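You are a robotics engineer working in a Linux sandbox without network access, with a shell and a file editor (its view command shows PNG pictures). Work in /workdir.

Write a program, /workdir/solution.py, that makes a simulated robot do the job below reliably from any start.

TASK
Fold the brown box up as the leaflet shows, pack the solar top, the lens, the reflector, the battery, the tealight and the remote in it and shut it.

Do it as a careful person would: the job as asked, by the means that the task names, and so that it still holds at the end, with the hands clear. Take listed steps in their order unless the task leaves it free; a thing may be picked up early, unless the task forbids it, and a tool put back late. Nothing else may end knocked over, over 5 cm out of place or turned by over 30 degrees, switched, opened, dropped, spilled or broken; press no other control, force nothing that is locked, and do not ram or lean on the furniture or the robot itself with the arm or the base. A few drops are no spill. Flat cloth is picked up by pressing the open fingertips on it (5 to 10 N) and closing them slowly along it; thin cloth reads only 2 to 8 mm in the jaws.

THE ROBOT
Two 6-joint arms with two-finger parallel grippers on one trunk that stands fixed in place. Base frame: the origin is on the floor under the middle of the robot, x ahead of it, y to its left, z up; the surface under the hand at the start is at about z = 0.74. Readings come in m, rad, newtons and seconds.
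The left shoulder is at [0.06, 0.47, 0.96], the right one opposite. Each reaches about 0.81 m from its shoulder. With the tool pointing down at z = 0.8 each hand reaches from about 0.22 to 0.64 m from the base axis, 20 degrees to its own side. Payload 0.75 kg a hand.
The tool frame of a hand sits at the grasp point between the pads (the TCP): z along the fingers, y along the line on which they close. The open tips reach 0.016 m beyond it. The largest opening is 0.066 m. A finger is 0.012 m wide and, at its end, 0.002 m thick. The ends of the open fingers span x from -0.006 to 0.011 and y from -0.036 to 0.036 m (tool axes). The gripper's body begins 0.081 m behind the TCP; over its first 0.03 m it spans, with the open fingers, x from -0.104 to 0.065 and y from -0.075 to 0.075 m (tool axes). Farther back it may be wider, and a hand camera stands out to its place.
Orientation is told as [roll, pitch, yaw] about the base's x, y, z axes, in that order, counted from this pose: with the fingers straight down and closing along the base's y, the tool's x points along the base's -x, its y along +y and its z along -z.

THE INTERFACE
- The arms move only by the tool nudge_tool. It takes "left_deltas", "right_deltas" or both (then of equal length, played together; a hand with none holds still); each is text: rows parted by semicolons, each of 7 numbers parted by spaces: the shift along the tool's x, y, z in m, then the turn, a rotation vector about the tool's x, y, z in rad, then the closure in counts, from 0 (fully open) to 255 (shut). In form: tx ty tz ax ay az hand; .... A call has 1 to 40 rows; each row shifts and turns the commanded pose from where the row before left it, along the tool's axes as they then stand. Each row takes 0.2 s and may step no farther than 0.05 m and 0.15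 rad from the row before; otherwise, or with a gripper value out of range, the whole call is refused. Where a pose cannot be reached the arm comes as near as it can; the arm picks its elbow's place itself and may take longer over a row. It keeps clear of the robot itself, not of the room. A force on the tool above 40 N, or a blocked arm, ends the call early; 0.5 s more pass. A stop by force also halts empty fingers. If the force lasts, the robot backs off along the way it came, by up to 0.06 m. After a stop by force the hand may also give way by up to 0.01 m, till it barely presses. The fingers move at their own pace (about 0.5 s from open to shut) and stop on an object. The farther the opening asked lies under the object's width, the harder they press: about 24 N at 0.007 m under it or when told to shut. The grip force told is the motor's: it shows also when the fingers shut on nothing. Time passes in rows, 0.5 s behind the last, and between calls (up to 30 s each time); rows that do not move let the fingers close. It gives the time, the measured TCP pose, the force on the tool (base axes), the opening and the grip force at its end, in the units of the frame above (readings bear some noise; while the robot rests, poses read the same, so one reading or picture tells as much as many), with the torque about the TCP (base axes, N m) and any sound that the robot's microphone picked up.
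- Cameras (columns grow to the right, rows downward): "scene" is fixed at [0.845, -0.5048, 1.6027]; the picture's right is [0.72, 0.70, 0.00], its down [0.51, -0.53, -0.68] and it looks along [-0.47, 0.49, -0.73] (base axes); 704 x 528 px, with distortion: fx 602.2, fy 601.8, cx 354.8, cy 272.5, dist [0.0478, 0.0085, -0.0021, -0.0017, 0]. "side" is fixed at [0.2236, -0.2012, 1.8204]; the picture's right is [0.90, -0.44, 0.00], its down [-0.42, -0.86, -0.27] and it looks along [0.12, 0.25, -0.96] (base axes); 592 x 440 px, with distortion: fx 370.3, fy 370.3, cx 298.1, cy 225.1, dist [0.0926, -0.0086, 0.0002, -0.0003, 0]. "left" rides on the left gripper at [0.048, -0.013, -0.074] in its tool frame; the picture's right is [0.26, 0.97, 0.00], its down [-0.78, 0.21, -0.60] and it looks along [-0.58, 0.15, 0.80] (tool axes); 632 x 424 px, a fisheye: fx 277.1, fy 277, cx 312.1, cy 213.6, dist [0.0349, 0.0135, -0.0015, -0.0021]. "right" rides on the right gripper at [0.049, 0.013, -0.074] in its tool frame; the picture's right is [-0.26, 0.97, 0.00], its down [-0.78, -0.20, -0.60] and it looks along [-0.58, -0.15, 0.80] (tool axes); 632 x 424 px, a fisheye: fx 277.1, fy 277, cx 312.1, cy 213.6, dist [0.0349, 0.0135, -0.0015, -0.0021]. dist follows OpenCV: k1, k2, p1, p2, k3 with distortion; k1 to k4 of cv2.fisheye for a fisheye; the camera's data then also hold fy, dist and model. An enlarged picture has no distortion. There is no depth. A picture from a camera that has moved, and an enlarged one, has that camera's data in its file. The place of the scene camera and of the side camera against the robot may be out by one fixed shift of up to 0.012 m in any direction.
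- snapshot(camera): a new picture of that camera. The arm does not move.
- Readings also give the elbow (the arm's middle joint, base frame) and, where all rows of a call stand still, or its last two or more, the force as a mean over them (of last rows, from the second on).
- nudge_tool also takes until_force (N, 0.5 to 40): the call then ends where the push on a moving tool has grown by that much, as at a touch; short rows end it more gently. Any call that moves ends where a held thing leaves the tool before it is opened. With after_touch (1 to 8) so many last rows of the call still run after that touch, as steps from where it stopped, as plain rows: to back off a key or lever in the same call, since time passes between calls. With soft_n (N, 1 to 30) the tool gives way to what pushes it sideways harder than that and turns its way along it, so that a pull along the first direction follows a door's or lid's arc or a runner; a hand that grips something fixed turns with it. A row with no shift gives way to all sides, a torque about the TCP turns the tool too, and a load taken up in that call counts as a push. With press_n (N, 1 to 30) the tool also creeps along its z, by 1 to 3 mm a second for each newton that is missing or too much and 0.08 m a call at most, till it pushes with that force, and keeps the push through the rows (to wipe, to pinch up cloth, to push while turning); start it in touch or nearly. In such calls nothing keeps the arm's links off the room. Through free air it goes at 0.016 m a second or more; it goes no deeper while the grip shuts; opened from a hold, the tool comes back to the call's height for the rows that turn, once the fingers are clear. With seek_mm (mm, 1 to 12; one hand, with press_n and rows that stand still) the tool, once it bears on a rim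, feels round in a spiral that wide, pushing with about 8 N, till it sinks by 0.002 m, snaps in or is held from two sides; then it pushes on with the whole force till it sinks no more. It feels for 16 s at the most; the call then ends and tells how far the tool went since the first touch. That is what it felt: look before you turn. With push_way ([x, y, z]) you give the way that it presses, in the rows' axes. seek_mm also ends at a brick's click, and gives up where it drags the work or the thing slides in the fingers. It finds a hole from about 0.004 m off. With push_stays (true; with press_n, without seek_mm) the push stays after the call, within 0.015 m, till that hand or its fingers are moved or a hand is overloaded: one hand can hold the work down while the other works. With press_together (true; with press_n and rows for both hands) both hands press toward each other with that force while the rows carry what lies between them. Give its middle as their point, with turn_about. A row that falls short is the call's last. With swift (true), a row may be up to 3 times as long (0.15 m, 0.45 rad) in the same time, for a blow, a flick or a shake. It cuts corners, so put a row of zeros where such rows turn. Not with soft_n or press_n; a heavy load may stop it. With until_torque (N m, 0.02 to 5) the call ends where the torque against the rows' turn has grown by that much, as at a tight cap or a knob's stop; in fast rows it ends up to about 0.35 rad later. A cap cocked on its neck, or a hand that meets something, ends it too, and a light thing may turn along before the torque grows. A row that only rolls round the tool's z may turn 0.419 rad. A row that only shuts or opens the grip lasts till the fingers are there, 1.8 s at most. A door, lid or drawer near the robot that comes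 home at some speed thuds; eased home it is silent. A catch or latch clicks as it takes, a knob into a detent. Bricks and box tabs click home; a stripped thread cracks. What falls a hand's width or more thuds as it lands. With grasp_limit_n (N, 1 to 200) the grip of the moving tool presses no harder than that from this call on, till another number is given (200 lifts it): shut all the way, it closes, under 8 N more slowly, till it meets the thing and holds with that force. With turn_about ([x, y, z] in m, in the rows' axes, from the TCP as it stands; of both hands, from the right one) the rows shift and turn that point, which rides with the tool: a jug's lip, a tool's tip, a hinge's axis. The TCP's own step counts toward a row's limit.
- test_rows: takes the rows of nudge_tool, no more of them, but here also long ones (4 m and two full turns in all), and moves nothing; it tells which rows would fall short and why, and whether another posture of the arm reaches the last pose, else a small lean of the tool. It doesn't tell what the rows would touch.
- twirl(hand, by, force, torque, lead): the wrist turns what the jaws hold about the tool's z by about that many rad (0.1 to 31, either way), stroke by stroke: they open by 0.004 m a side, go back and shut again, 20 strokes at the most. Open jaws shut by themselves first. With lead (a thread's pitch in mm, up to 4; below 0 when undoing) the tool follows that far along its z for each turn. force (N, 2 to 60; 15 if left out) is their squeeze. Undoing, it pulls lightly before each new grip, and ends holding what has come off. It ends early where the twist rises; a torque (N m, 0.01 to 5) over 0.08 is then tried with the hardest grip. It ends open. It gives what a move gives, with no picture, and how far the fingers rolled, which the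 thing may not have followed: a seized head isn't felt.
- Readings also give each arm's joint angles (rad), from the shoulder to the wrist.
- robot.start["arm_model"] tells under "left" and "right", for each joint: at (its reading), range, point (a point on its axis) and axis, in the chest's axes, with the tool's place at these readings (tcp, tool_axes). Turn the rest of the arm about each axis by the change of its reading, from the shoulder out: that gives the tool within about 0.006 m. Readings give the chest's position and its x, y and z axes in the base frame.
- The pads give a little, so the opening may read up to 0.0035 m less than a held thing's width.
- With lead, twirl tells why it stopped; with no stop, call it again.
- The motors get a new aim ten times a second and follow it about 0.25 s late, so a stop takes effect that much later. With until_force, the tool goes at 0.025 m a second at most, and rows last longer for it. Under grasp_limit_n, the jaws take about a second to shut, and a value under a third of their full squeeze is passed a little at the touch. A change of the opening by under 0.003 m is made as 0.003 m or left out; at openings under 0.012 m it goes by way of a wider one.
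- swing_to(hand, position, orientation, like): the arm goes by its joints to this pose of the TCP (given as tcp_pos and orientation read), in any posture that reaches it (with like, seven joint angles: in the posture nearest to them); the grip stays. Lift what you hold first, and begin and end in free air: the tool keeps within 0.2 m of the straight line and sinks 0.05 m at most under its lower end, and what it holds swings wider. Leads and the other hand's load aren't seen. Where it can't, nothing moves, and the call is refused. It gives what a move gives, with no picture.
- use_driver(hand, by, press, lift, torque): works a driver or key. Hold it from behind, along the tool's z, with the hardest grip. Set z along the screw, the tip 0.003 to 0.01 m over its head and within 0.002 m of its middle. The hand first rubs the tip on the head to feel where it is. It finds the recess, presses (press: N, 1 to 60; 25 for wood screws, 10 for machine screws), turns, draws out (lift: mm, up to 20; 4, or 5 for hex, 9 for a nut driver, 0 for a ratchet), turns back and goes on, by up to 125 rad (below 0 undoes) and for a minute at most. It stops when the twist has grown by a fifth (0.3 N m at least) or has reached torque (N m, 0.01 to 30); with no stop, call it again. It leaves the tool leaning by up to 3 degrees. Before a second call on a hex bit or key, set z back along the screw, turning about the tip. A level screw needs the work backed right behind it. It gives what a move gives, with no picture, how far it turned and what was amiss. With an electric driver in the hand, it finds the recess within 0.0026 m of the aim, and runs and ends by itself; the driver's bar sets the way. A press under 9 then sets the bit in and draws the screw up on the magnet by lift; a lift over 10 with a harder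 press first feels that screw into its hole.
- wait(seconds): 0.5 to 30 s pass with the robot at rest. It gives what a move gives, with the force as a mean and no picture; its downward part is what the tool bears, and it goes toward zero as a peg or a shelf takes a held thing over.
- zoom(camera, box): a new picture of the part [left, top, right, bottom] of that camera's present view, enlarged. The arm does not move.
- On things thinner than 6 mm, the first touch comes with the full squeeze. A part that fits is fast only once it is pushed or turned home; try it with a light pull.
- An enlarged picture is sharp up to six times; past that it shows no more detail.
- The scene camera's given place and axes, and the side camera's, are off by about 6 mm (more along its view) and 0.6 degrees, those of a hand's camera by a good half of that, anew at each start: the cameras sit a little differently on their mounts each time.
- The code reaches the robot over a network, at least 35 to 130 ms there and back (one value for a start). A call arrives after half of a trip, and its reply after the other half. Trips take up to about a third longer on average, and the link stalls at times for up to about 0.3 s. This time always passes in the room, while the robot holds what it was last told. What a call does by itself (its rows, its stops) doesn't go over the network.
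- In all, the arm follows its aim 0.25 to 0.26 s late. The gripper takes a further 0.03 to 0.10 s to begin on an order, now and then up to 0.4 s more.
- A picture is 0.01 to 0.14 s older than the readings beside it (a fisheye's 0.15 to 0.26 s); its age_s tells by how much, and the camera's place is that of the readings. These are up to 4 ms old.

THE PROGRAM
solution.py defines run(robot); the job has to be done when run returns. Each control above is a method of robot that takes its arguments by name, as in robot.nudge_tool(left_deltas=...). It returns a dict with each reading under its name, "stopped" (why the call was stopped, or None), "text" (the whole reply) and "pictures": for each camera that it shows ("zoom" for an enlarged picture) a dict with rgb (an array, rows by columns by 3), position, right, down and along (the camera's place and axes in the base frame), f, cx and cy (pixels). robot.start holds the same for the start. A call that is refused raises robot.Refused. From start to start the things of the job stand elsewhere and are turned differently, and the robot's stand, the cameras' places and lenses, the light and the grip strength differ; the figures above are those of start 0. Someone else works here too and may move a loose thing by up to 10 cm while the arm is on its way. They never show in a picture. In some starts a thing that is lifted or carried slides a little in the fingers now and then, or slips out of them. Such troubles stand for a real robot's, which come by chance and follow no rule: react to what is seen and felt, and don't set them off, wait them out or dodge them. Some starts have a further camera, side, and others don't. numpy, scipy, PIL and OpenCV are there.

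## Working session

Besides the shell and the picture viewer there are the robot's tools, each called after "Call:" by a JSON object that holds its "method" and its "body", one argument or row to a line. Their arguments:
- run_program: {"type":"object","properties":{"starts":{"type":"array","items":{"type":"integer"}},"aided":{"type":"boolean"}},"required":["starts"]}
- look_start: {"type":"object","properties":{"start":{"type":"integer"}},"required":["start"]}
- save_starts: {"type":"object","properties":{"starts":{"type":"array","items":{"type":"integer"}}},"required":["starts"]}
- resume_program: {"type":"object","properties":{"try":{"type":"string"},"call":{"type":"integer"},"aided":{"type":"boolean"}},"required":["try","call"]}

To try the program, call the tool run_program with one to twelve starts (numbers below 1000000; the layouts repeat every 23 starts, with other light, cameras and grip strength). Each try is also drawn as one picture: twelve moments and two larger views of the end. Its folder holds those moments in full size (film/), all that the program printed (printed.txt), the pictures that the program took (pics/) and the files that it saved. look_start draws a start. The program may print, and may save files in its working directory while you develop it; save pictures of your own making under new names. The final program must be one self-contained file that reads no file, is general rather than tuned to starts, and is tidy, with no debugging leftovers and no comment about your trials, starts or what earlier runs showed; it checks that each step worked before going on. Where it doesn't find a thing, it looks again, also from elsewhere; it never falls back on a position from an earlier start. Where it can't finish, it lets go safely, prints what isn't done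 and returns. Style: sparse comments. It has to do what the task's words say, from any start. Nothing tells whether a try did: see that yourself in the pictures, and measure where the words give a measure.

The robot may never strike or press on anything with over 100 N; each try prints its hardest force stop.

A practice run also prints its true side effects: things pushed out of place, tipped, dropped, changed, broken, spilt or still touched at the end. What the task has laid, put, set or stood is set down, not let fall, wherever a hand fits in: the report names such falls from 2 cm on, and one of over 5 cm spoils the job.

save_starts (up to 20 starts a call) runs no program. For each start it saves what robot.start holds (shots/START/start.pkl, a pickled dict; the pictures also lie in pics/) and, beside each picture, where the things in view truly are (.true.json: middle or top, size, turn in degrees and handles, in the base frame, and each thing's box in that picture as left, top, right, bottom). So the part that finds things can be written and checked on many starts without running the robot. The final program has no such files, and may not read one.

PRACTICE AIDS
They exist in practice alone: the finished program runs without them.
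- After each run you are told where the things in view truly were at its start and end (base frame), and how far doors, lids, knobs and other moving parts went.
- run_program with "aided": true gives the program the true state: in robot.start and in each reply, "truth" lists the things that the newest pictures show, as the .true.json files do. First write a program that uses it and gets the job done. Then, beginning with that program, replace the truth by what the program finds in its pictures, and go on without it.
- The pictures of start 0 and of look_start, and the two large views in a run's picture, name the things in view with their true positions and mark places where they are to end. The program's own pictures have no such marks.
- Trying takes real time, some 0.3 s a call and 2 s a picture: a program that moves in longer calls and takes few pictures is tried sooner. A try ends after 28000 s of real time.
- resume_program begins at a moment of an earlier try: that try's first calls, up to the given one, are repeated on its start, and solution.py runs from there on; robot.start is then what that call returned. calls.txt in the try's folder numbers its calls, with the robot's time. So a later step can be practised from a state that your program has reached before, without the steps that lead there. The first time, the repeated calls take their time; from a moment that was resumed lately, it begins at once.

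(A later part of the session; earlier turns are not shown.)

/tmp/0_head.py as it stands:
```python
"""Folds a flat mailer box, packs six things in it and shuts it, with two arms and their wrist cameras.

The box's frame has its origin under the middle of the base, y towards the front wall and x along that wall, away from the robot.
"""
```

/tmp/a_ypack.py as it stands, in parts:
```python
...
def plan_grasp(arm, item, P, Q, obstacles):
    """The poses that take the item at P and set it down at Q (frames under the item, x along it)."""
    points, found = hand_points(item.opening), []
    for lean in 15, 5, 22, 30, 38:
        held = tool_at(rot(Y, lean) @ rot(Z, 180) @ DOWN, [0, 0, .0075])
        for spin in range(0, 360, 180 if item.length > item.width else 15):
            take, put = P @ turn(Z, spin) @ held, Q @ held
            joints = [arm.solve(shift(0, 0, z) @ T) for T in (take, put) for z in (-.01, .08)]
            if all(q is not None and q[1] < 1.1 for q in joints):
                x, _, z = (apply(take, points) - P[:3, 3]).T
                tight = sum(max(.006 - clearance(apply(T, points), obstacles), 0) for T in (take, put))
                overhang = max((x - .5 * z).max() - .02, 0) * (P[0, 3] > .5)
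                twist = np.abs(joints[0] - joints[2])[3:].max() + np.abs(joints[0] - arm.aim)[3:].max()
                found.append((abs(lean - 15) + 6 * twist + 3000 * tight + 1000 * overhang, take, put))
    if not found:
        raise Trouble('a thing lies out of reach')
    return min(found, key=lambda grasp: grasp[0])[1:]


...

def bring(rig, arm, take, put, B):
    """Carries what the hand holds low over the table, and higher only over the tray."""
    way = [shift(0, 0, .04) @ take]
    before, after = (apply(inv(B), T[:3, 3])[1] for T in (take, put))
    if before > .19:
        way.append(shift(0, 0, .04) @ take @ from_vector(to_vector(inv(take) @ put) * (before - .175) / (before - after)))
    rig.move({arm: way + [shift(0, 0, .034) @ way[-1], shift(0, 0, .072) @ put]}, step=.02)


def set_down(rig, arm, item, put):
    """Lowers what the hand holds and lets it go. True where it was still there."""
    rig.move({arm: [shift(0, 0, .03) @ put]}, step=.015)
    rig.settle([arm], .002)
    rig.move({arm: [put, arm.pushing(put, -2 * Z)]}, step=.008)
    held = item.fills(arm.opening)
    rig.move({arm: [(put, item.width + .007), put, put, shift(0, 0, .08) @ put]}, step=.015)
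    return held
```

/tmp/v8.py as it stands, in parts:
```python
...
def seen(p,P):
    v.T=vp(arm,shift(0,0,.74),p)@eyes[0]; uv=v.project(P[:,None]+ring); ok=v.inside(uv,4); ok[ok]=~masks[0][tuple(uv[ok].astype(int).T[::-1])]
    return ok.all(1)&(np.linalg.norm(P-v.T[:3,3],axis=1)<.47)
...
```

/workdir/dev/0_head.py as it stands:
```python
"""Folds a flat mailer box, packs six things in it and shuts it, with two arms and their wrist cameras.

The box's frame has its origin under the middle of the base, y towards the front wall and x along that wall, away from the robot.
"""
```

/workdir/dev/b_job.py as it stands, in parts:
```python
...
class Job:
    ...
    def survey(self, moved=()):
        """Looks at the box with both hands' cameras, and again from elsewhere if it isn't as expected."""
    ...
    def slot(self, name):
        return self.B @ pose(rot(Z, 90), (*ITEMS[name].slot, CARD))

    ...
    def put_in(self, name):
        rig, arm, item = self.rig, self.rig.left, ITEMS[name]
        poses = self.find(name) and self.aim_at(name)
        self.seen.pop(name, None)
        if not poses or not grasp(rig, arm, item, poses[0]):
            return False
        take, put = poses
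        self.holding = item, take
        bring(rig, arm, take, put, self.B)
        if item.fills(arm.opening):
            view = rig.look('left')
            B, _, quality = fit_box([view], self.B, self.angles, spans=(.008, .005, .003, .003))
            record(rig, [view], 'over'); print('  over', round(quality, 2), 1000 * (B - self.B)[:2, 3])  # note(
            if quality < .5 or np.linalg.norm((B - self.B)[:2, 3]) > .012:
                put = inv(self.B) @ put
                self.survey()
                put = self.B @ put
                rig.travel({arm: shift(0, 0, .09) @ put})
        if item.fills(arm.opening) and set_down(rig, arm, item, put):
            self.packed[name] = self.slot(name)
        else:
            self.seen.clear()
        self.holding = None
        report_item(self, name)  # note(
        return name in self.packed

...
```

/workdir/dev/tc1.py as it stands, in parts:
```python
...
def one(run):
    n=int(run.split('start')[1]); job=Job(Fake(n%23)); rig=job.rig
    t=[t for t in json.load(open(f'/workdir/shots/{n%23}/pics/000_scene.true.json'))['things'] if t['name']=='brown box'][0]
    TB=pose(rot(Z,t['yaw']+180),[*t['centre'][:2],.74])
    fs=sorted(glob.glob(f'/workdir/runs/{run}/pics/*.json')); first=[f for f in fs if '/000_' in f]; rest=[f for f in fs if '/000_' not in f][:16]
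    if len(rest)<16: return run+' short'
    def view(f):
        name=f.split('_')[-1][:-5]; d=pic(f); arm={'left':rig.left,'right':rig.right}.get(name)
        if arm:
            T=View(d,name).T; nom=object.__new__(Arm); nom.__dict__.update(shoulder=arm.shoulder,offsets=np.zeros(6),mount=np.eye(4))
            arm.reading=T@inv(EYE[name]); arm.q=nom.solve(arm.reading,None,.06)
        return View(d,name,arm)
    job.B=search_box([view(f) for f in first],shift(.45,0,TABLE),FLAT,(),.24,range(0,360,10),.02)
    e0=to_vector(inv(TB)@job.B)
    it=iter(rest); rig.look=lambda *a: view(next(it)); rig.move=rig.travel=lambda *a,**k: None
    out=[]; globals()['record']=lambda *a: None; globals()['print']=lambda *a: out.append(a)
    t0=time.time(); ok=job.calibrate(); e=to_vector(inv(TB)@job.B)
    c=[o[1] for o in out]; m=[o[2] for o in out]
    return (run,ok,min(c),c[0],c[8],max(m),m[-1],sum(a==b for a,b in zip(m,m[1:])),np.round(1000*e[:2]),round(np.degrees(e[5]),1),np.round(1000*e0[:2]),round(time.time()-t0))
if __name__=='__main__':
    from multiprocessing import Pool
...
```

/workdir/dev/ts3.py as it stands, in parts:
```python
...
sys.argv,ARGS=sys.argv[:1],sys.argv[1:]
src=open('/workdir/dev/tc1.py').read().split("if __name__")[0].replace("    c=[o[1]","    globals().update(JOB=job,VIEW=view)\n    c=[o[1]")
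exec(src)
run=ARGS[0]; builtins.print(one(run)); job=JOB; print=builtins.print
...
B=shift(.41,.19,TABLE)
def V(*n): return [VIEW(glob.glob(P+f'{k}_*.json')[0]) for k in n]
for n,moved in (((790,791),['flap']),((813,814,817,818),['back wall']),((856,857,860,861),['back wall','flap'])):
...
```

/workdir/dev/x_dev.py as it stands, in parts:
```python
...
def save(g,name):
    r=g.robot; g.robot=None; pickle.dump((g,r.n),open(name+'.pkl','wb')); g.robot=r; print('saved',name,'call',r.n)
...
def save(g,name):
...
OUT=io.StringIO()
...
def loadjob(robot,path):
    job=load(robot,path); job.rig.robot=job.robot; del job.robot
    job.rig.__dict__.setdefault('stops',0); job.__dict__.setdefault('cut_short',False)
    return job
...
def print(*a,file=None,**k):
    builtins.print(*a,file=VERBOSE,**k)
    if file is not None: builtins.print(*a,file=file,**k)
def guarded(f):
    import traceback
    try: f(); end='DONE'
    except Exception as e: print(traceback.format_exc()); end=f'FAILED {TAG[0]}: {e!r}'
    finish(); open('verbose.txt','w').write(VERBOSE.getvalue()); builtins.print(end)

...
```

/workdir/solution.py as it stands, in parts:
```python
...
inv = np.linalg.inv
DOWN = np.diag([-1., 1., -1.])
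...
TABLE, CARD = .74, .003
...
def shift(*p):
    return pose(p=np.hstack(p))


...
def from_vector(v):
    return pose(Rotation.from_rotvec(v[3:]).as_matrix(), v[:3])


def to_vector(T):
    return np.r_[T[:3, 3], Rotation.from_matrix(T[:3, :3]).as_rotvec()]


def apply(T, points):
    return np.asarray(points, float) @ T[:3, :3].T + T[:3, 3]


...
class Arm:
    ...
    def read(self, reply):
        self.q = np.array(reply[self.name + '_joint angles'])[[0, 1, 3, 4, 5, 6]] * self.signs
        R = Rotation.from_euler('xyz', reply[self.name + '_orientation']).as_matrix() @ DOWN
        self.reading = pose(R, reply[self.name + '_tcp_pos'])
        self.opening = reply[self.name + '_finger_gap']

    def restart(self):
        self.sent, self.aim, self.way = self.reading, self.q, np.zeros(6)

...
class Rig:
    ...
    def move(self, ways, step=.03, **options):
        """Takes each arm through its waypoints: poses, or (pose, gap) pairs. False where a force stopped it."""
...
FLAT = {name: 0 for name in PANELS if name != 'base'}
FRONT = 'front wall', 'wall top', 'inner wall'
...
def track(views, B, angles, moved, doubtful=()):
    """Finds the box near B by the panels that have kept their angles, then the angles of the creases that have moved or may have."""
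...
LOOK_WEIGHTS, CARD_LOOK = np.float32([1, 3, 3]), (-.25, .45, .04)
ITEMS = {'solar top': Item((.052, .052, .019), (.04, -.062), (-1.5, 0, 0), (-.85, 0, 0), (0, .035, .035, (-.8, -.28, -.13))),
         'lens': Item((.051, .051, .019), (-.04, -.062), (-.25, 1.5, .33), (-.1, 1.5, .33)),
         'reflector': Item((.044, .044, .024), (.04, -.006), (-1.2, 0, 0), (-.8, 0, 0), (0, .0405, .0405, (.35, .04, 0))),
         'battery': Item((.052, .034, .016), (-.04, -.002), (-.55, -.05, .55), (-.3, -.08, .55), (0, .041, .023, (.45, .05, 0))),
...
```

```bash
cd /workdir; python3 - <<'E'
p='dev/a_ypack.py'; s=open(p).read()
s=s.replace("@ DOWN, [0, 0, .0075])","@ DOWN, [0, 0, .0045])")
old=s[s.index("def bring("):s.index("def set_down(")]
new='''def bring(rig, arm, item, take, put, B):
    """Carries what the hand holds to just over its place: low all the way, but for crossing the front wall."""
    way, inside = [shift(0, 0, .04) @ take], shift(max(.045 - item.slot[1], 0) * B[:3, 1]) @ put
    before, after = (apply(inv(B), T[:3, 3])[1] for T in (take, inside))
    if before > .19:
        way.append(way[0] @ from_vector(to_vector(inv(take) @ inside) * (before - .175) / (before - after)))
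    way += [shift(0, 0, .032) @ way[-1]] + [shift(0, 0, z) @ inside for z in (.07, .07, .035)]
    rig.move({arm: way + [shift(0, 0, .03) @ put]}, step=.02)


'''
s=s.replace(old,new); open(p,'w').write(s)
p='dev/b_job.py'; s=open(p).read()
s=s.replace("bring(rig, arm, take, put, self.B)","bring(rig, arm, item, take, put, self.B)")
s=s.replace("""> .012:
                put = inv(self.B) @ put
""","""> .012:
                rig.move({arm: [shift(0, 0, .08) @ put]})
                put = inv(self.B) @ put
""")
s=s.replace("""        else:
            self.seen.clear()
        self.holding = None""","""        else:
            rig.move({arm: [shift(0, 0, .08) @ put]})
            self.seen.clear()
        self.holding = None""")
open(p,'w').write(s)
E
diff -r bak/dev_2050 dev | grep -v "^Only" | head -60
cat > dev/ts4.py <<'E'
import sys
sys.argv,ARGS=sys.argv[:1],sys.argv[1:]
src=open('/workdir/dev/tc1.py').read().split("if __name__")[0].replace("    c=[o[1]","    globals().update(JOB=job,VIEW=view)\n    c=[o[1]")
exec(src)
run='095_start250001'; builtins.print(one(run)); job=JOB; print=builtins.print
P=f'/workdir/runs/{run}/pics/'
A=dict(FLAT); A.update({k:90 for k in A if 'side' in k or 'ear' in k.split()[-1] or k in FRONT})
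def V(*n): return [VIEW(glob.glob(P+f'{k}_*.json')[0]) for k in n]
B,A,q=track(V(499,500),shift(.39,.02,TABLE),A,()); print(q,B[:2,3],A)
job.B,job.angles=B,dict(A); job.rig.robot.n=518
for n in ('solar top','lens','reflector'): job.packed[n]=job.slot(n)
for k in ('look','move','travel'): job.rig.__dict__.pop(k,None)
r=job.rig.robot; job.rig.robot=None
class G: robot=r
save(job,'/workdir/runs/095_start250001/c518',G)
E
python3 dev/ts4.py 2>&1 | tail -5 | cut -c1-300; grep -n "def report_item" -A8 dev/x_dev.py | cut -c1-250; sed -n 120,126p dev/x_dev.py | cut -c1-200
cat > dev/x52.py <<'E'
def run(robot):
    def f():
        job=loadjob(robot,'095_start250001/c518')
        for a in job.rig.arms: a.read(robot.start); a.restart(); a.astray=True
        rig,arm=job.rig,job.rig.left
        T=arm.now; arm.gap=0
        rig.move({arm:[(T,.05),T,T,shift(0,0,.1)@T]})
        for name in ('battery','tealight','remote'):
            for _ in range(4):
                if job.put_in(name): break
                print('RETRY',name,file=OUT)
        job.survey()
    guarded(f)
E
dev/mk.sh x52.py
```

```text
diff -r bak/dev_2050/a_ypack.py dev/a_ypack.py
29c29
<         held = tool_at(rot(Y, lean) @ rot(Z, 180) @ DOWN, [0, 0, .0075])
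---
>         held = tool_at(rot(Y, lean) @ rot(Z, 180) @ DOWN, [0, 0, .0045])
68,71c68,71
< def bring(rig, arm, take, put, B):
<     """Carries what the hand holds low over the table, and higher only over the tray."""
<     way = [shift(0, 0, .04) @ take]
<     before, after = (apply(inv(B), T[:3, 3])[1] for T in (take, put))
---
> def bring(rig, arm, item, take, put, B):
>     """Carries what the hand holds to just over its place: low all the way, but for crossing the front wall."""
>     way, inside = [shift(0, 0, .04) @ take], shift(max(.045 - item.slot[1], 0) * B[:3, 1]) @ put
>     before, after = (apply(inv(B), T[:3, 3])[1] for T in (take, inside))
73,74c73,75
<         way.append(shift(0, 0, .04) @ take @ from_vector(to_vector(inv(take) @ put) * (before - .175) / (before - after)))
<     rig.move({arm: way + [shift(0, 0, .034) @ way[-1], shift(0, 0, .072) @ put]}, step=.02)
---
>         way.append(way[0] @ from_vector(to_vector(inv(take) @ inside) * (before - .175) / (before - after)))
>     way += [shift(0, 0, .032) @ way[-1]] + [shift(0, 0, z) @ inside for z in (.07, .07, .035)]
>     rig.move({arm: way + [shift(0, 0, .03) @ put]}, step=.02)
diff -r bak/dev_2050/b_job.py dev/b_job.py
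218c218
<         bring(rig, arm, take, put, self.B)
---
>         bring(rig, arm, item, take, put, self.B)
223a224
>                 rig.move({arm: [shift(0, 0, .08) @ put]})
230a232
>             rig.move({arm: [shift(0, 0, .08) @ put]})
('095_start250001', True, 107, 169, 132, np.float64(0.94), np.float64(0.76), np.int64(1), array([-5., -0.]), np.float64(-0.6), array([-6.,  3.]), 7)
0.9428571428571428 [0.392 0.021] {'front wall': np.float64(89.19199658660352), 'wall top': np.float64(89.99952217365627), 'inner wall': np.float64(90.00000179611277), 'back wall': np.float64(-1.226457008433598), 'lid': np.float64(1.2939589534777511), 'flap': np.float64(0.7672192406046675), 'near sid
162:def report_item(job,name):
163-    g=job.rig; t=g.robot.truth[name]; p=1000*(apply(inv(truebox(g)),t['centre'])-[*ITEMS[name].slot,0])
164-    print(f"({p[0]:.0f} {p[1]:.0f} {p[2]:.0f}{' tilt %s'%t['tilt'] if t['tilt'] else ''}{'' if name in job.packed else ' LOST'}) ",end='',file=OUT)
165-def felt(arm,point):
166-    q=arm.q; J=np.array([apply(arm.true(q+e*1e-5),point)-apply(arm.true(q),point) for e in np.eye(6)])/1e-5
167-    W=np.array([1,1,1,1,1,.3])/np.array([.4,3,1.7,.25,.3,.06])
168-    return np.linalg.lstsq(J*W[:,None],JOINT_STIFFNESS*(arm.aim-q)*W,rcond=None)[0]
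            if id(o) not in seen:
                x=seen[id(o)]={'__cls':type(o).__name__}; x.update({k:un(v) for k,v in o.__dict__.items()})
            return seen[id(o)]
        if isinstance(o,(list,tuple)): return type(o)(un(v) for v in o)
        if isinstance(o,dict): return {k:un(v) for k,v in o.items()}
        return o
    pickle.dump((un(o),g.robot.n),open(name+'.pkl','wb'))
```

```bash
cd /workdir; ls; ls dev bak; cat dev/final.sh dev/mk.sh; cat /tmp/sv.sh; diff -r dev bak/dev_2050 | head -150
```

```text
bak
dev
pics
runs
shots
solution.py
start0
bak:
a_core.py
a_fold.py
a_pack.py
a_pack_old.py
a_vis.py
a_vis_2.py
dev_0830
dev_1000
dev_1240
dev_1300
dev_1610
dev_1835
dev_2020
dev_2050
final_1300.py
final_1610.py
final_1835.py
final_2050.py

dev:
0_head.py
a_core.py
a_fold.py
a_vis.py
a_wtrack.py
a_xitems.py
a_ypack.py
an7.py
an8.py
an_cal.py
an_cal2.py
an_cal3.py
an_id.py
an_id2.py
an_id3.py
an_k.py
armlog.pkl
b_job.py
dry.py
dry2.py
e1.py
e2.py
e3.py
e4.py
e5.py
e6.py
e7.py
e_cal.py
e_cal2.py
e_fing.py
e_id.py
errs.py
final.sh
fit0.py
geo0.py
jl.py
lib0.py
lib1.py
logs.py
masks.pkl
mk.sh
off.py
t1.py
tc0.py
tc1.py
ti.py
ts.py
ts2.py
ts3.py
ts4.py
tt.py
vis.py
vopt.py
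x1.py
x10.py
x11.py
x12.py
x13.py
x14.py
x15.py
x16.py
x17.py
x18.py
x19.py
x2.py
x20.py
x21.py
x22.py
x23.py
x24.py
x3.py
x30.py
x31.py
x32.py
x33.py
x4.py
x40.py
x41.py
x42.py
x43.py
x44.py
x45.py
x46.py
x47.py
x48.py
x49.py
x5.py
x50.py
x51.py
x52.py
x6.py
x7.py
x8.py
x9.py
x_dev.py
#!/bin/bash
cd /workdir/dev; cat 0_head.py a_*.py b_*.py | grep -v 'note(' > ../solution.py; python3 -m pyflakes ../solution.py 2>/dev/null; python3 -c "import ast;ast.parse(open('../solution.py').read())"; wc -l ../solution.py
#!/bin/bash
cd /workdir/dev; cat a_*.py b_*.py x_dev.py "$@" > ../solution.py; python3 -c "import ast;ast.parse(open('../solution.py').read())"
cut -c1-230 /workdir/runs/$1/verbose.txt | grep -v '^TEXT' | sed 's/fwall=[0-9.]* //;s/innerwall=[0-9.]* //;s/walltop=[0-9.]* //;s/.lidwing=[0-9.]* //g'
diff -r dev/a_ypack.py bak/dev_2050/a_ypack.py
29c29
<         held = tool_at(rot(Y, lean) @ rot(Z, 180) @ DOWN, [0, 0, .0045])
---
>         held = tool_at(rot(Y, lean) @ rot(Z, 180) @ DOWN, [0, 0, .0075])
68,71c68,71
< def bring(rig, arm, item, take, put, B):
<     """Carries what the hand holds to just over its place: low all the way, but for crossing the front wall."""
<     way, inside = [shift(0, 0, .04) @ take], shift(max(.045 - item.slot[1], 0) * B[:3, 1]) @ put
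<     before, after = (apply(inv(B), T[:3, 3])[1] for T in (take, inside))
---
> def bring(rig, arm, take, put, B):
>     """Carries what the hand holds low over the table, and higher only over the tray."""
>     way = [shift(0, 0, .04) @ take]
>     before, after = (apply(inv(B), T[:3, 3])[1] for T in (take, put))
73,75c73,74
<         way.append(way[0] @ from_vector(to_vector(inv(take) @ inside) * (before - .175) / (before - after)))
<     way += [shift(0, 0, .032) @ way[-1]] + [shift(0, 0, z) @ inside for z in (.07, .07, .035)]
<     rig.move({arm: way + [shift(0, 0, .03) @ put]}, step=.02)
---
>         way.append(shift(0, 0, .04) @ take @ from_vector(to_vector(inv(take) @ put) * (before - .175) / (before - after)))
>     rig.move({arm: way + [shift(0, 0, .034) @ way[-1], shift(0, 0, .072) @ put]}, step=.02)
diff -r dev/b_job.py bak/dev_2050/b_job.py
218c218
<         bring(rig, arm, item, take, put, self.B)
---
>         bring(rig, arm, take, put, self.B)
224d223
<                 rig.move({arm: [shift(0, 0, .08) @ put]})
232d230
<             rig.move({arm: [shift(0, 0, .08) @ put]})
Only in dev: ts4.py
Only in dev: x51.py
Only in dev: x52.py
```

```bash
cd /workdir; cat dev/x52.py; cat dev/a_ypack.py; sed -n 170,290p dev/b_job.py
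```

```text
def run(robot):
    def f():
        job=loadjob(robot,'095_start250001/c518')
        for a in job.rig.arms: a.read(robot.start); a.restart(); a.astray=True
        rig,arm=job.rig,job.rig.left
        T=arm.now; arm.gap=0
        rig.move({arm:[(T,.05),T,T,shift(0,0,.1)@T]})
        for name in ('battery','tealight','remote'):
            for _ in range(4):
                if job.put_in(name): break
                print('RETRY',name,file=OUT)
        job.survey()
    guarded(f)


def hand_points(gap):
    """Points on the outside of the fingers, the rail and the cameras, in the tool's frame."""
    fingers = [(x, side * (gap / 2 + y), .016 - .065 * t) for t in np.linspace(0, 1, 8) for side in (-1, 1)
               for x in (.001 - .028 * t, .006, .011 + .018 * t) for y in (.008 * t, .002 + .025 * t)]
    return np.vstack([fingers, HAND_BODY])


def clearance(points, obstacles):
    """The least distance of the points from (frame, length, width, height) blocks, which are round where as long as wide."""
    least = 1
    for P, length, width, height in obstacles:
        x, y, z = apply(inv(P), points).T
        aside = np.hypot(x, y) - length / 2 if length == width else np.maximum(abs(x) - length / 2, abs(y) - width / 2)
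        least = min(least, np.maximum(aside, z - height).min())
    return least


def tray_walls(B):
    return [(B @ shift(x, y, 0), length, width, .054) for x, y, length, width in
            ((.1015, 0, .006, .213), (-.1015, 0, .006, .213), (0, .103, .203, .01), (0, -.103, .203, .006))]


def plan_grasp(arm, item, P, Q, obstacles):
    """The poses that take the item at P and set it down at Q (frames under the item, x along it)."""
    points, found = hand_points(item.opening), []
    for lean in 15, 5, 22, 30, 38:
        held = tool_at(rot(Y, lean) @ rot(Z, 180) @ DOWN, [0, 0, .0045])
        for spin in range(0, 360, 180 if item.length > item.width else 15):
            take, put = P @ turn(Z, spin) @ held, Q @ held
            joints = [arm.solve(shift(0, 0, z) @ T) for T in (take, put) for z in (-.01, .08)]
            if all(q is not None and q[1] < 1.1 for q in joints):
                x, _, z = (apply(take, points) - P[:3, 3]).T
                tight = sum(max(.006 - clearance(apply(T, points), obstacles), 0) for T in (take, put))
                overhang = max((x - .5 * z).max() - .02, 0) * (P[0, 3] > .5)
                twist = np.abs(joints[0] - joints[2])[3:].max() + np.abs(joints[0] - arm.aim)[3:].max()
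                found.append((abs(lean - 15) + 6 * twist + 3000 * tight + 1000 * overhang, take, put))
    if not found:
        raise Trouble('a thing lies out of reach')
    return min(found, key=lambda grasp: grasp[0])[1:]


def hover_over(rig, arm, take, gap):
    T = take @ shift(0, 0, -.03)
    way = to_vector(inv(arm.goal) @ T)
    if np.linalg.norm(way[:3]) > .02 or np.linalg.norm(way[3:]) > .2:
        if arm.goal[2, 3] < TABLE + .09:
            rig.move({arm: [shift(0, 0, .05) @ arm.goal]})
        rig.travel({arm: (shift(0, 0, .06) @ T, OPEN)})
    rig.move({arm: [(T, gap)]}, step=.02)
    rig.settle([arm], .002)


def grasp(rig, arm, item, take):
    """Goes down and shuts the fingers. True where the item is between them."""
    rig.move({arm: [(take @ shift(0, 0, -.025), item.opening), take]}, step=.01)
    if (arm.now - take)[2, 3] < .008:
        rig.settle([arm], .002, 2)
        rig.move({arm: [(take, 0), take, take]})
        if item.fills(arm.opening):
            return True
    rig.move({arm: [(take, item.opening), take, shift(0, 0, .08) @ take]}, step=.02)
    arm.astray = True
    return False


def bring(rig, arm, item, take, put, B):
    """Carries what the hand holds to just over its place: low all the way, but for crossing the front wall."""
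    way, inside = [shift(0, 0, .04) @ take], shift(max(.045 - item.slot[1], 0) * B[:3, 1]) @ put
    before, after = (apply(inv(B), T[:3, 3])[1] for T in (take, inside))
    if before > .19:
        way.append(way[0] @ from_vector(to_vector(inv(take) @ inside) * (before - .175) / (before - after)))
    way += [shift(0, 0, .032) @ way[-1]] + [shift(0, 0, z) @ inside for z in (.07, .07, .035)]
    rig.move({arm: way + [shift(0, 0, .03) @ put]}, step=.02)


def set_down(rig, arm, item, put):
    """Lowers what the hand holds and lets it go. True where it was still there."""
    rig.move({arm: [shift(0, 0, .03) @ put]}, step=.015)
    rig.settle([arm], .002)
    rig.move({arm: [put, arm.pushing(put, -2 * Z)]}, step=.008)
    held = item.fills(arm.opening)
    rig.move({arm: [(put, item.width + .007), put, put, shift(0, 0, .08) @ put]}, step=.015)
    return held
                likeness, P = max([m for m in matches if np.abs(apply(inv(self.B), m[1][:3, 3])[:2]).max() > .12], key=lambda m: m[0])
                print('  sees', other, round(likeness, 2), P[:2, 3].round(3))  # note(
                if likeness > .54:
                    self.seen[other] = P
        if name not in self.seen:
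            matches = [match_item(view, ITEMS[name], self.B @ shift(x, y, CARD), .015, .002, CARD_LOOK)
                       for x in np.arange(-.075, .08, .03) for y in np.arange(-.075, .08, .03)]
            free = [m for m in matches if all(np.linalg.norm((m[1] - Q)[:2, 3]) > .03 for Q in self.packed.values())]
            likeness, P = max(free, key=lambda m: m[0])
            if likeness > .45:
                self.seen[name] = P
        return name in self.seen

    def plan(self, name):
        item = ITEMS[name]
        others = [(P, ITEMS[n].length, ITEMS[n].width, ITEMS[n].height + .005) for n, P in {**self.seen, **self.packed}.items() if n != name]
        return plan_grasp(self.rig.left, item, self.seen[name], self.slot(name), others + tray_walls(self.B) + [PLATFORM])

    def slot(self, name):
        return self.B @ pose(rot(Z, 90), (*ITEMS[name].slot, CARD))

    def aim_at(self, name):
        """Brings the hand just over an item, looking till it is sure of its place. Gives the poses to take and put it, or None."""
        rig, arm = self.rig, self.rig.left
        take, put = self.plan(name)
        for _ in range(4):
            hover_over(rig, arm, take, OPEN)
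            view, P = rig.look('left'), self.seen[name]
            record(rig, [view], name)  # note(
            likeness, P = match_item(view, ITEMS[name], P, .03, .001, CARD_LOOK if P[2, 3] > TABLE + CARD / 2 else (0, 0, 0))
            print('  close', name, round(likeness, 2), 1000 * (P - self.seen[name])[:2, 3])  # note(
            if likeness < .45:
                break
            self.seen[name] = P
            take, put = self.plan(name)
            off = to_vector(inv(arm.goal) @ take @ shift(0, 0, -.03))
            if np.linalg.norm(off[:3]) < .008 and np.linalg.norm(off[3:]) < .2:
                return take, put
        rig.move({arm: [shift(0, 0, .07) @ arm.goal]})

    def put_in(self, name):
        rig, arm, item = self.rig, self.rig.left, ITEMS[name]
        poses = self.find(name) and self.aim_at(name)
        self.seen.pop(name, None)
        if not poses or not grasp(rig, arm, item, poses[0]):
            return False
        take, put = poses
        self.holding = item, take
        bring(rig, arm, item, take, put, self.B)
        if item.fills(arm.opening):
            view = rig.look('left')
            B, _, quality = fit_box([view], self.B, self.angles, spans=(.008, .005, .003, .003))
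            record(rig, [view], 'over'); print('  over', round(quality, 2), 1000 * (B - self.B)[:2, 3])  # note(
            if quality < .5 or np.linalg.norm((B - self.B)[:2, 3]) > .012:
                rig.move({arm: [shift(0, 0, .08) @ put]})
                put = inv(self.B) @ put
                self.survey()
                put = self.B @ put
                rig.travel({arm: shift(0, 0, .09) @ put})
        if item.fills(arm.opening) and set_down(rig, arm, item, put):
            self.packed[name] = self.slot(name)
        else:
            rig.move({arm: [shift(0, 0, .08) @ put]})
            self.seen.clear()
        self.holding = None
        report_item(self, name)  # note(
        return name in self.packed

    def pack(self):
        self.bring_box(.39, .02, .012)
        for name in ITEMS:
            for _ in range(5):
                tag(self, name, _)  # note(
                if self.put_in(name):
                    break
            else:
                raise Trouble(f'could not pack the {name}')
        self.survey()

    def fold_lid(self):
        rig, angles, station = self.rig, self.angles, (.402, .19, .018)
        self.bring_box(.4, .183, .008)
        for sx in 1, -1:
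            wing = f'{ENDS[sx]} wing'
            self.until(f'creasing the {wing}', lambda: angles[wing] > 10, lambda: raise_wing(rig, self.B, sx), [wing], station)
            self.until(f'folding the {wing} in', lambda: angles[wing] > 92, lambda: fold_wing(rig, self.B, sx, angles[wing], 174), [wing], station, 4)
        self.until('folding the flap in', lambda: angles['flap'] > 49, lambda: fold_flap(rig, self.B, angles['flap'], 103), ['flap'], station)

    def shut(self):
        rig, angles = self.rig, self.angles

        def lid():
            return angles['back wall'] + angles['lid']

        def act():
            if lid() < 120:
                self.bring_box(.402, .192, .022)
                press_front(rig, self.B)
            elif angles['flap'] < 40:
                raise Trouble('the flap has come unfolded')
            shut_lid(rig, self.B, lid())
            angles.update({'near wing': 90, 'far wing': 90, 'flap': 88})

        self.until('raising the lid', lambda: lid() > 30, lambda: raise_lid(rig, self.B), ['back wall'], (.4, .19, .022))
        self.until('shutting the lid', lambda: lid() > 174 and angles['flap'] > 45, act, ['back wall', 'flap'], tries=2)

    def stand_clear(self):
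        """Sets down what the left hand carries, and lifts both hands away open."""
        rig = self.rig
        if self.holding:
            item, take = self.holding
            rig.move({rig.left: [shift(0, 0, .08) @ take]})
            set_down(rig, rig.left, item, take)
        for arm in rig.arms:
            T = arm.now
            rig.move({arm: [(T, max(arm.gap, .03)), T, T @ shift(0, 0, -max(TABLE + .17 - T[2, 3], 0))]}, step=.015)


def run(robot):
    job = Job(robot)
    steps = [('find the blank', job.find_blank), ('fold the sides up', job.fold_sides), ('fold the ears in', job.fold_ears),
```

Call:
{"method": "resume_program", "body": {
  "try": "095_start250001",
  "call": 518,
  "aided": true
}}

```text
start 250001: the program ran to its end; ended at 1197 s after 51 calls; force stops 0; side effects: none; picture: runs/097_start250001/film.png
truly, at the start (base frame, m): brown box middle [0.416, -0.064, 0.741], turned 174.0 degrees; solar top middle [0.357, 0.218, 0.75], turned -3.0 degrees; brown box inside top [0.415, -0.065, 0.743], turned 174.0 degrees; lens middle [0.341, 0.322, 0.751], turned -23.0 degrees; reflector middle [0.449, 0.211, 0.752], turned -23.0 degrees; battery middle [0.442, 0.337, 0.748], turned 18.0 degrees; tealight middle [0.519, 0.215, 0.753], turned 7.0 degrees; remote middle [0.642, 0.23, 0.748], turned -4.0 degrees; brown box right side middle [0.289, -0.049, 0.741], turned to 0.0 degrees (shut 90.0, open 0.0); brown box right front ear middle [0.304, 0.082, 0.741], turned to -0.0 degrees (shut 90.0, open 0.0); brown box front wall middle [0.43, 0.068, 0.741], turned to -0.0 degrees (shut 90.0, open 0.0); brown box wall top middle [0.434, 0.096, 0.741], turned to -0.0 degrees (shut 90.0, open 0.0); brown box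 inner wall middle [0.437, 0.125, 0.741], turned to 0.0 degrees (shut 90.0, open 0.0); brown box right back ear middle [0.275, -0.18, 0.741], turned to 0.0 degrees (shut 90.0, open 0.0); brown box back wall middle [0.401, -0.195, 0.741], turned to -0.0 degrees (shut 90.0, open 0.0); brown box left side middle [0.542, -0.078, 0.741], turned to 0.0 degrees (shut 90.0, open 0.0)
truly, at the end (base frame, m): brown box middle [0.395, 0.02, 0.741], turned -180.0 degrees; solar top middle [0.436, -0.037, 0.753], turned -18.0 degrees; brown box inside top [0.395, 0.019, 0.743], turned -180.0 degrees; lens middle [0.351, -0.039, 0.754], turned -54.0 degrees; reflector middle [0.435, 0.019, 0.755], turned -68.0 degrees; battery middle [0.354, 0.02, 0.751], turned 89.0 degrees; tealight middle [0.356, 0.074, 0.756], turned -39.0 degrees; remote middle [0.438, 0.074, 0.751], turned -90.0 degrees; brown box wall top middle [0.395, 0.124, 0.793], turned to 88.9 degrees (shut 90.0, open 0.0); brown box right side middle [0.294, 0.02, 0.767], turned to 90.4 degrees (shut 90.0, open 0.0); brown box right lid wing middle [0.279, -0.243, 0.742], turned to 0.9 degrees (shut 90.0, open 0.0); brown box inner wall middle [0.395, 0.12, 0.768], turned to 90.3 degrees (shut 90.0, open 0.0); brown box front wall middle [0.395, 0.127, 0.767], turned to 89.4 degrees (shut 90.0, open 0.0); brown box lid middle [0.396, -0.239, 0.742], turned to -0.0 degrees (shut 90.0, open 0.0); brown box lid flap middle [0.397, -0.361, 0.742], turned to 0.8 degrees (shut 90.0, open 0.0); brown box right back ear middle [0.323, -0.083, 0.767], turned to 90.1 degrees (shut 90.0, open 0.0)
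truly, parts that move: brown box right side turns from 90 (shut) to 0 (open) degrees: 0 at the start, 0 to 90.4 on the way, 90.4 at the end; brown box right front ear turns from 90 (shut) to 0 (open) degrees: -0 at the start, -0 to -0 on the way, -0 at the end; brown box front wall turns from 90 (shut) to 0 (open) degrees: -0 at the start, -0 to 89.4 on the way, 89.4 at the end; brown box wall top turns from 90 (shut) to 0 (open) degrees: -0 at the start, -0 to 88.9 on the way, 88.9 at the end; brown box inner wall turns from 90 (shut) to 0 (open) degrees: 0 at the start, 0 to 90.3 on the way, 90.3 at the end; brown box right back ear turns from 90 (shut) to 0 (open) degrees: 0 at the start, 0 to 90.1 on the way, 90.1 at the end; brown box back wall turns from 90 (shut) to 0 (open) degrees: -0 at the start, -0 to -0 on the way, 0 at the end; brown box left side turns from 90 (shut) to 0 (open) degrees: 0 at the start, 0 to 89.2 on the way, 89.2 at the end
DONE
```

```bash
cd /workdir; /tmp/sv.sh 097_start250001 | head -80; ls runs/097_start250001 runs/097_start250001/pics | head -60
```

```text
resync left [ 0. -0. -0. -0. -0.  0.]
  sees remote 0.75 [0.6 0.2]
  sees battery 0.74 [0.4 0.3]
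  sees tealight 0.72 [0.5 0.2]
  close battery 0.79 [ 0.7 -1.9]
  over 0.92 [-0.  -0.9]
(-1 2 11)   close tealight 0.79 [ 2. -2.]
  over 0.92 [-1.1 -1.8]
(1 2 16)   close remote 0.9 [ 4.9 -1.3]
  over 0.92 [-0.7 -1.2]
(3 1 11) TEXT 565 nudge_tool right joints allow a turn about the tool's z of: [2.443, -3.491]
resync right [ 0.  0. -0. -0.  0.  0.]
 q96 [-3 1 -0.1] fwall=89/89 walltop=90/89 innerwall=90/90 Nside=90/90 Nbear=90/90 @0.392,0.021,-0
runs/097_start250001:
calls.txt
film
film.png
log.pkl
out.txt
pics
printed.txt
solution.py
verbose.txt

runs/097_start250001/pics:
580_left.json
580_left.png
584_left.json
584_left.png
589_left.json
589_left.png
598_left.json
598_left.png
604_left.json
604_left.png
611_left.json
611_left.png
618_left.json
618_left.png
626_left.json
626_left.png
627_right.json
627_right.png
```

View /workdir/runs/097_start250001/film.png

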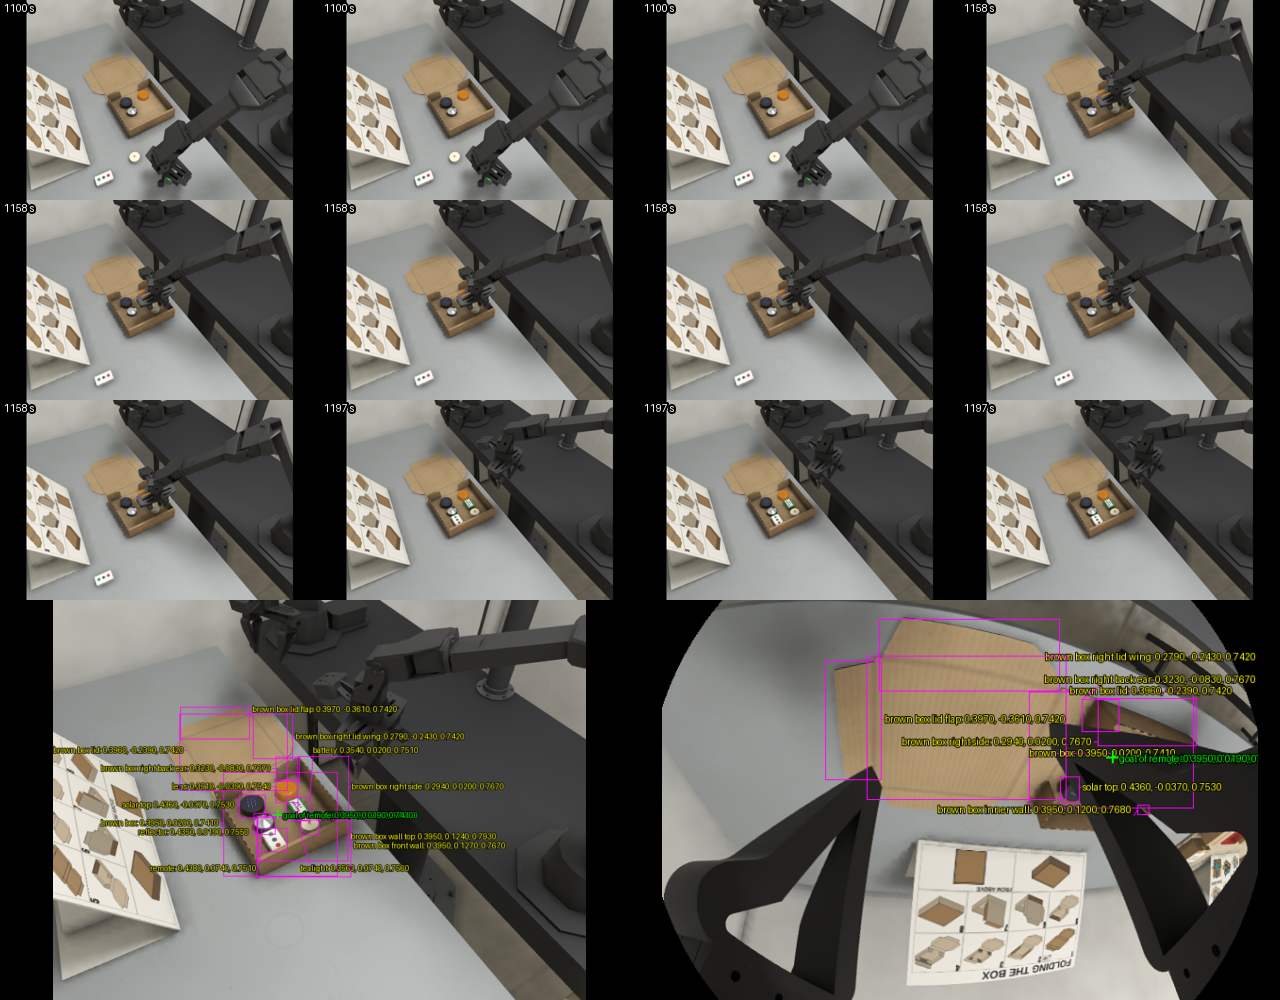

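```bash
cd /workdir; dev/final.sh; cp solution.py bak/final_2245.py; mkdir -p bak/dev_2245; cp dev/0_head.py dev/a_*.py dev/b_job.py bak/dev_2245/; diff solution.py bak/final_2050.py
```

```text
1571 ../solution.py
1223c1223
<         held = tool_at(rot(Y, lean) @ rot(Z, 180) @ DOWN, [0, 0, .0045])
---
>         held = tool_at(rot(Y, lean) @ rot(Z, 180) @ DOWN, [0, 0, .0075])
1262,1265c1262,1265
< def bring(rig, arm, item, take, put, B):
<     """Carries what the hand holds to just over its place: low all the way, but for crossing the front wall."""
<     way, inside = [shift(0, 0, .04) @ take], shift(max(.045 - item.slot[1], 0) * B[:3, 1]) @ put
<     before, after = (apply(inv(B), T[:3, 3])[1] for T in (take, inside))
---
> def bring(rig, arm, take, put, B):
>     """Carries what the hand holds low over the table, and higher only over the tray."""
>     way = [shift(0, 0, .04) @ take]
>     before, after = (apply(inv(B), T[:3, 3])[1] for T in (take, put))
1267,1269c1267,1268
<         way.append(way[0] @ from_vector(to_vector(inv(take) @ inside) * (before - .175) / (before - after)))
<     way += [shift(0, 0, .032) @ way[-1]] + [shift(0, 0, z) @ inside for z in (.07, .07, .035)]
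<     rig.move({arm: way + [shift(0, 0, .03) @ put]}, step=.02)
---
>         way.append(shift(0, 0, .04) @ take @ from_vector(to_vector(inv(take) @ put) * (before - .175) / (before - after)))
>     rig.move({arm: way + [shift(0, 0, .034) @ way[-1], shift(0, 0, .072) @ put]}, step=.02)
1488c1487
<         bring(rig, arm, item, take, put, self.B)
---
>         bring(rig, arm, take, put, self.B)
1493d1491
<                 rig.move({arm: [shift(0, 0, .08) @ put]})
1501d1498
<             rig.move({arm: [shift(0, 0, .08) @ put]})
```

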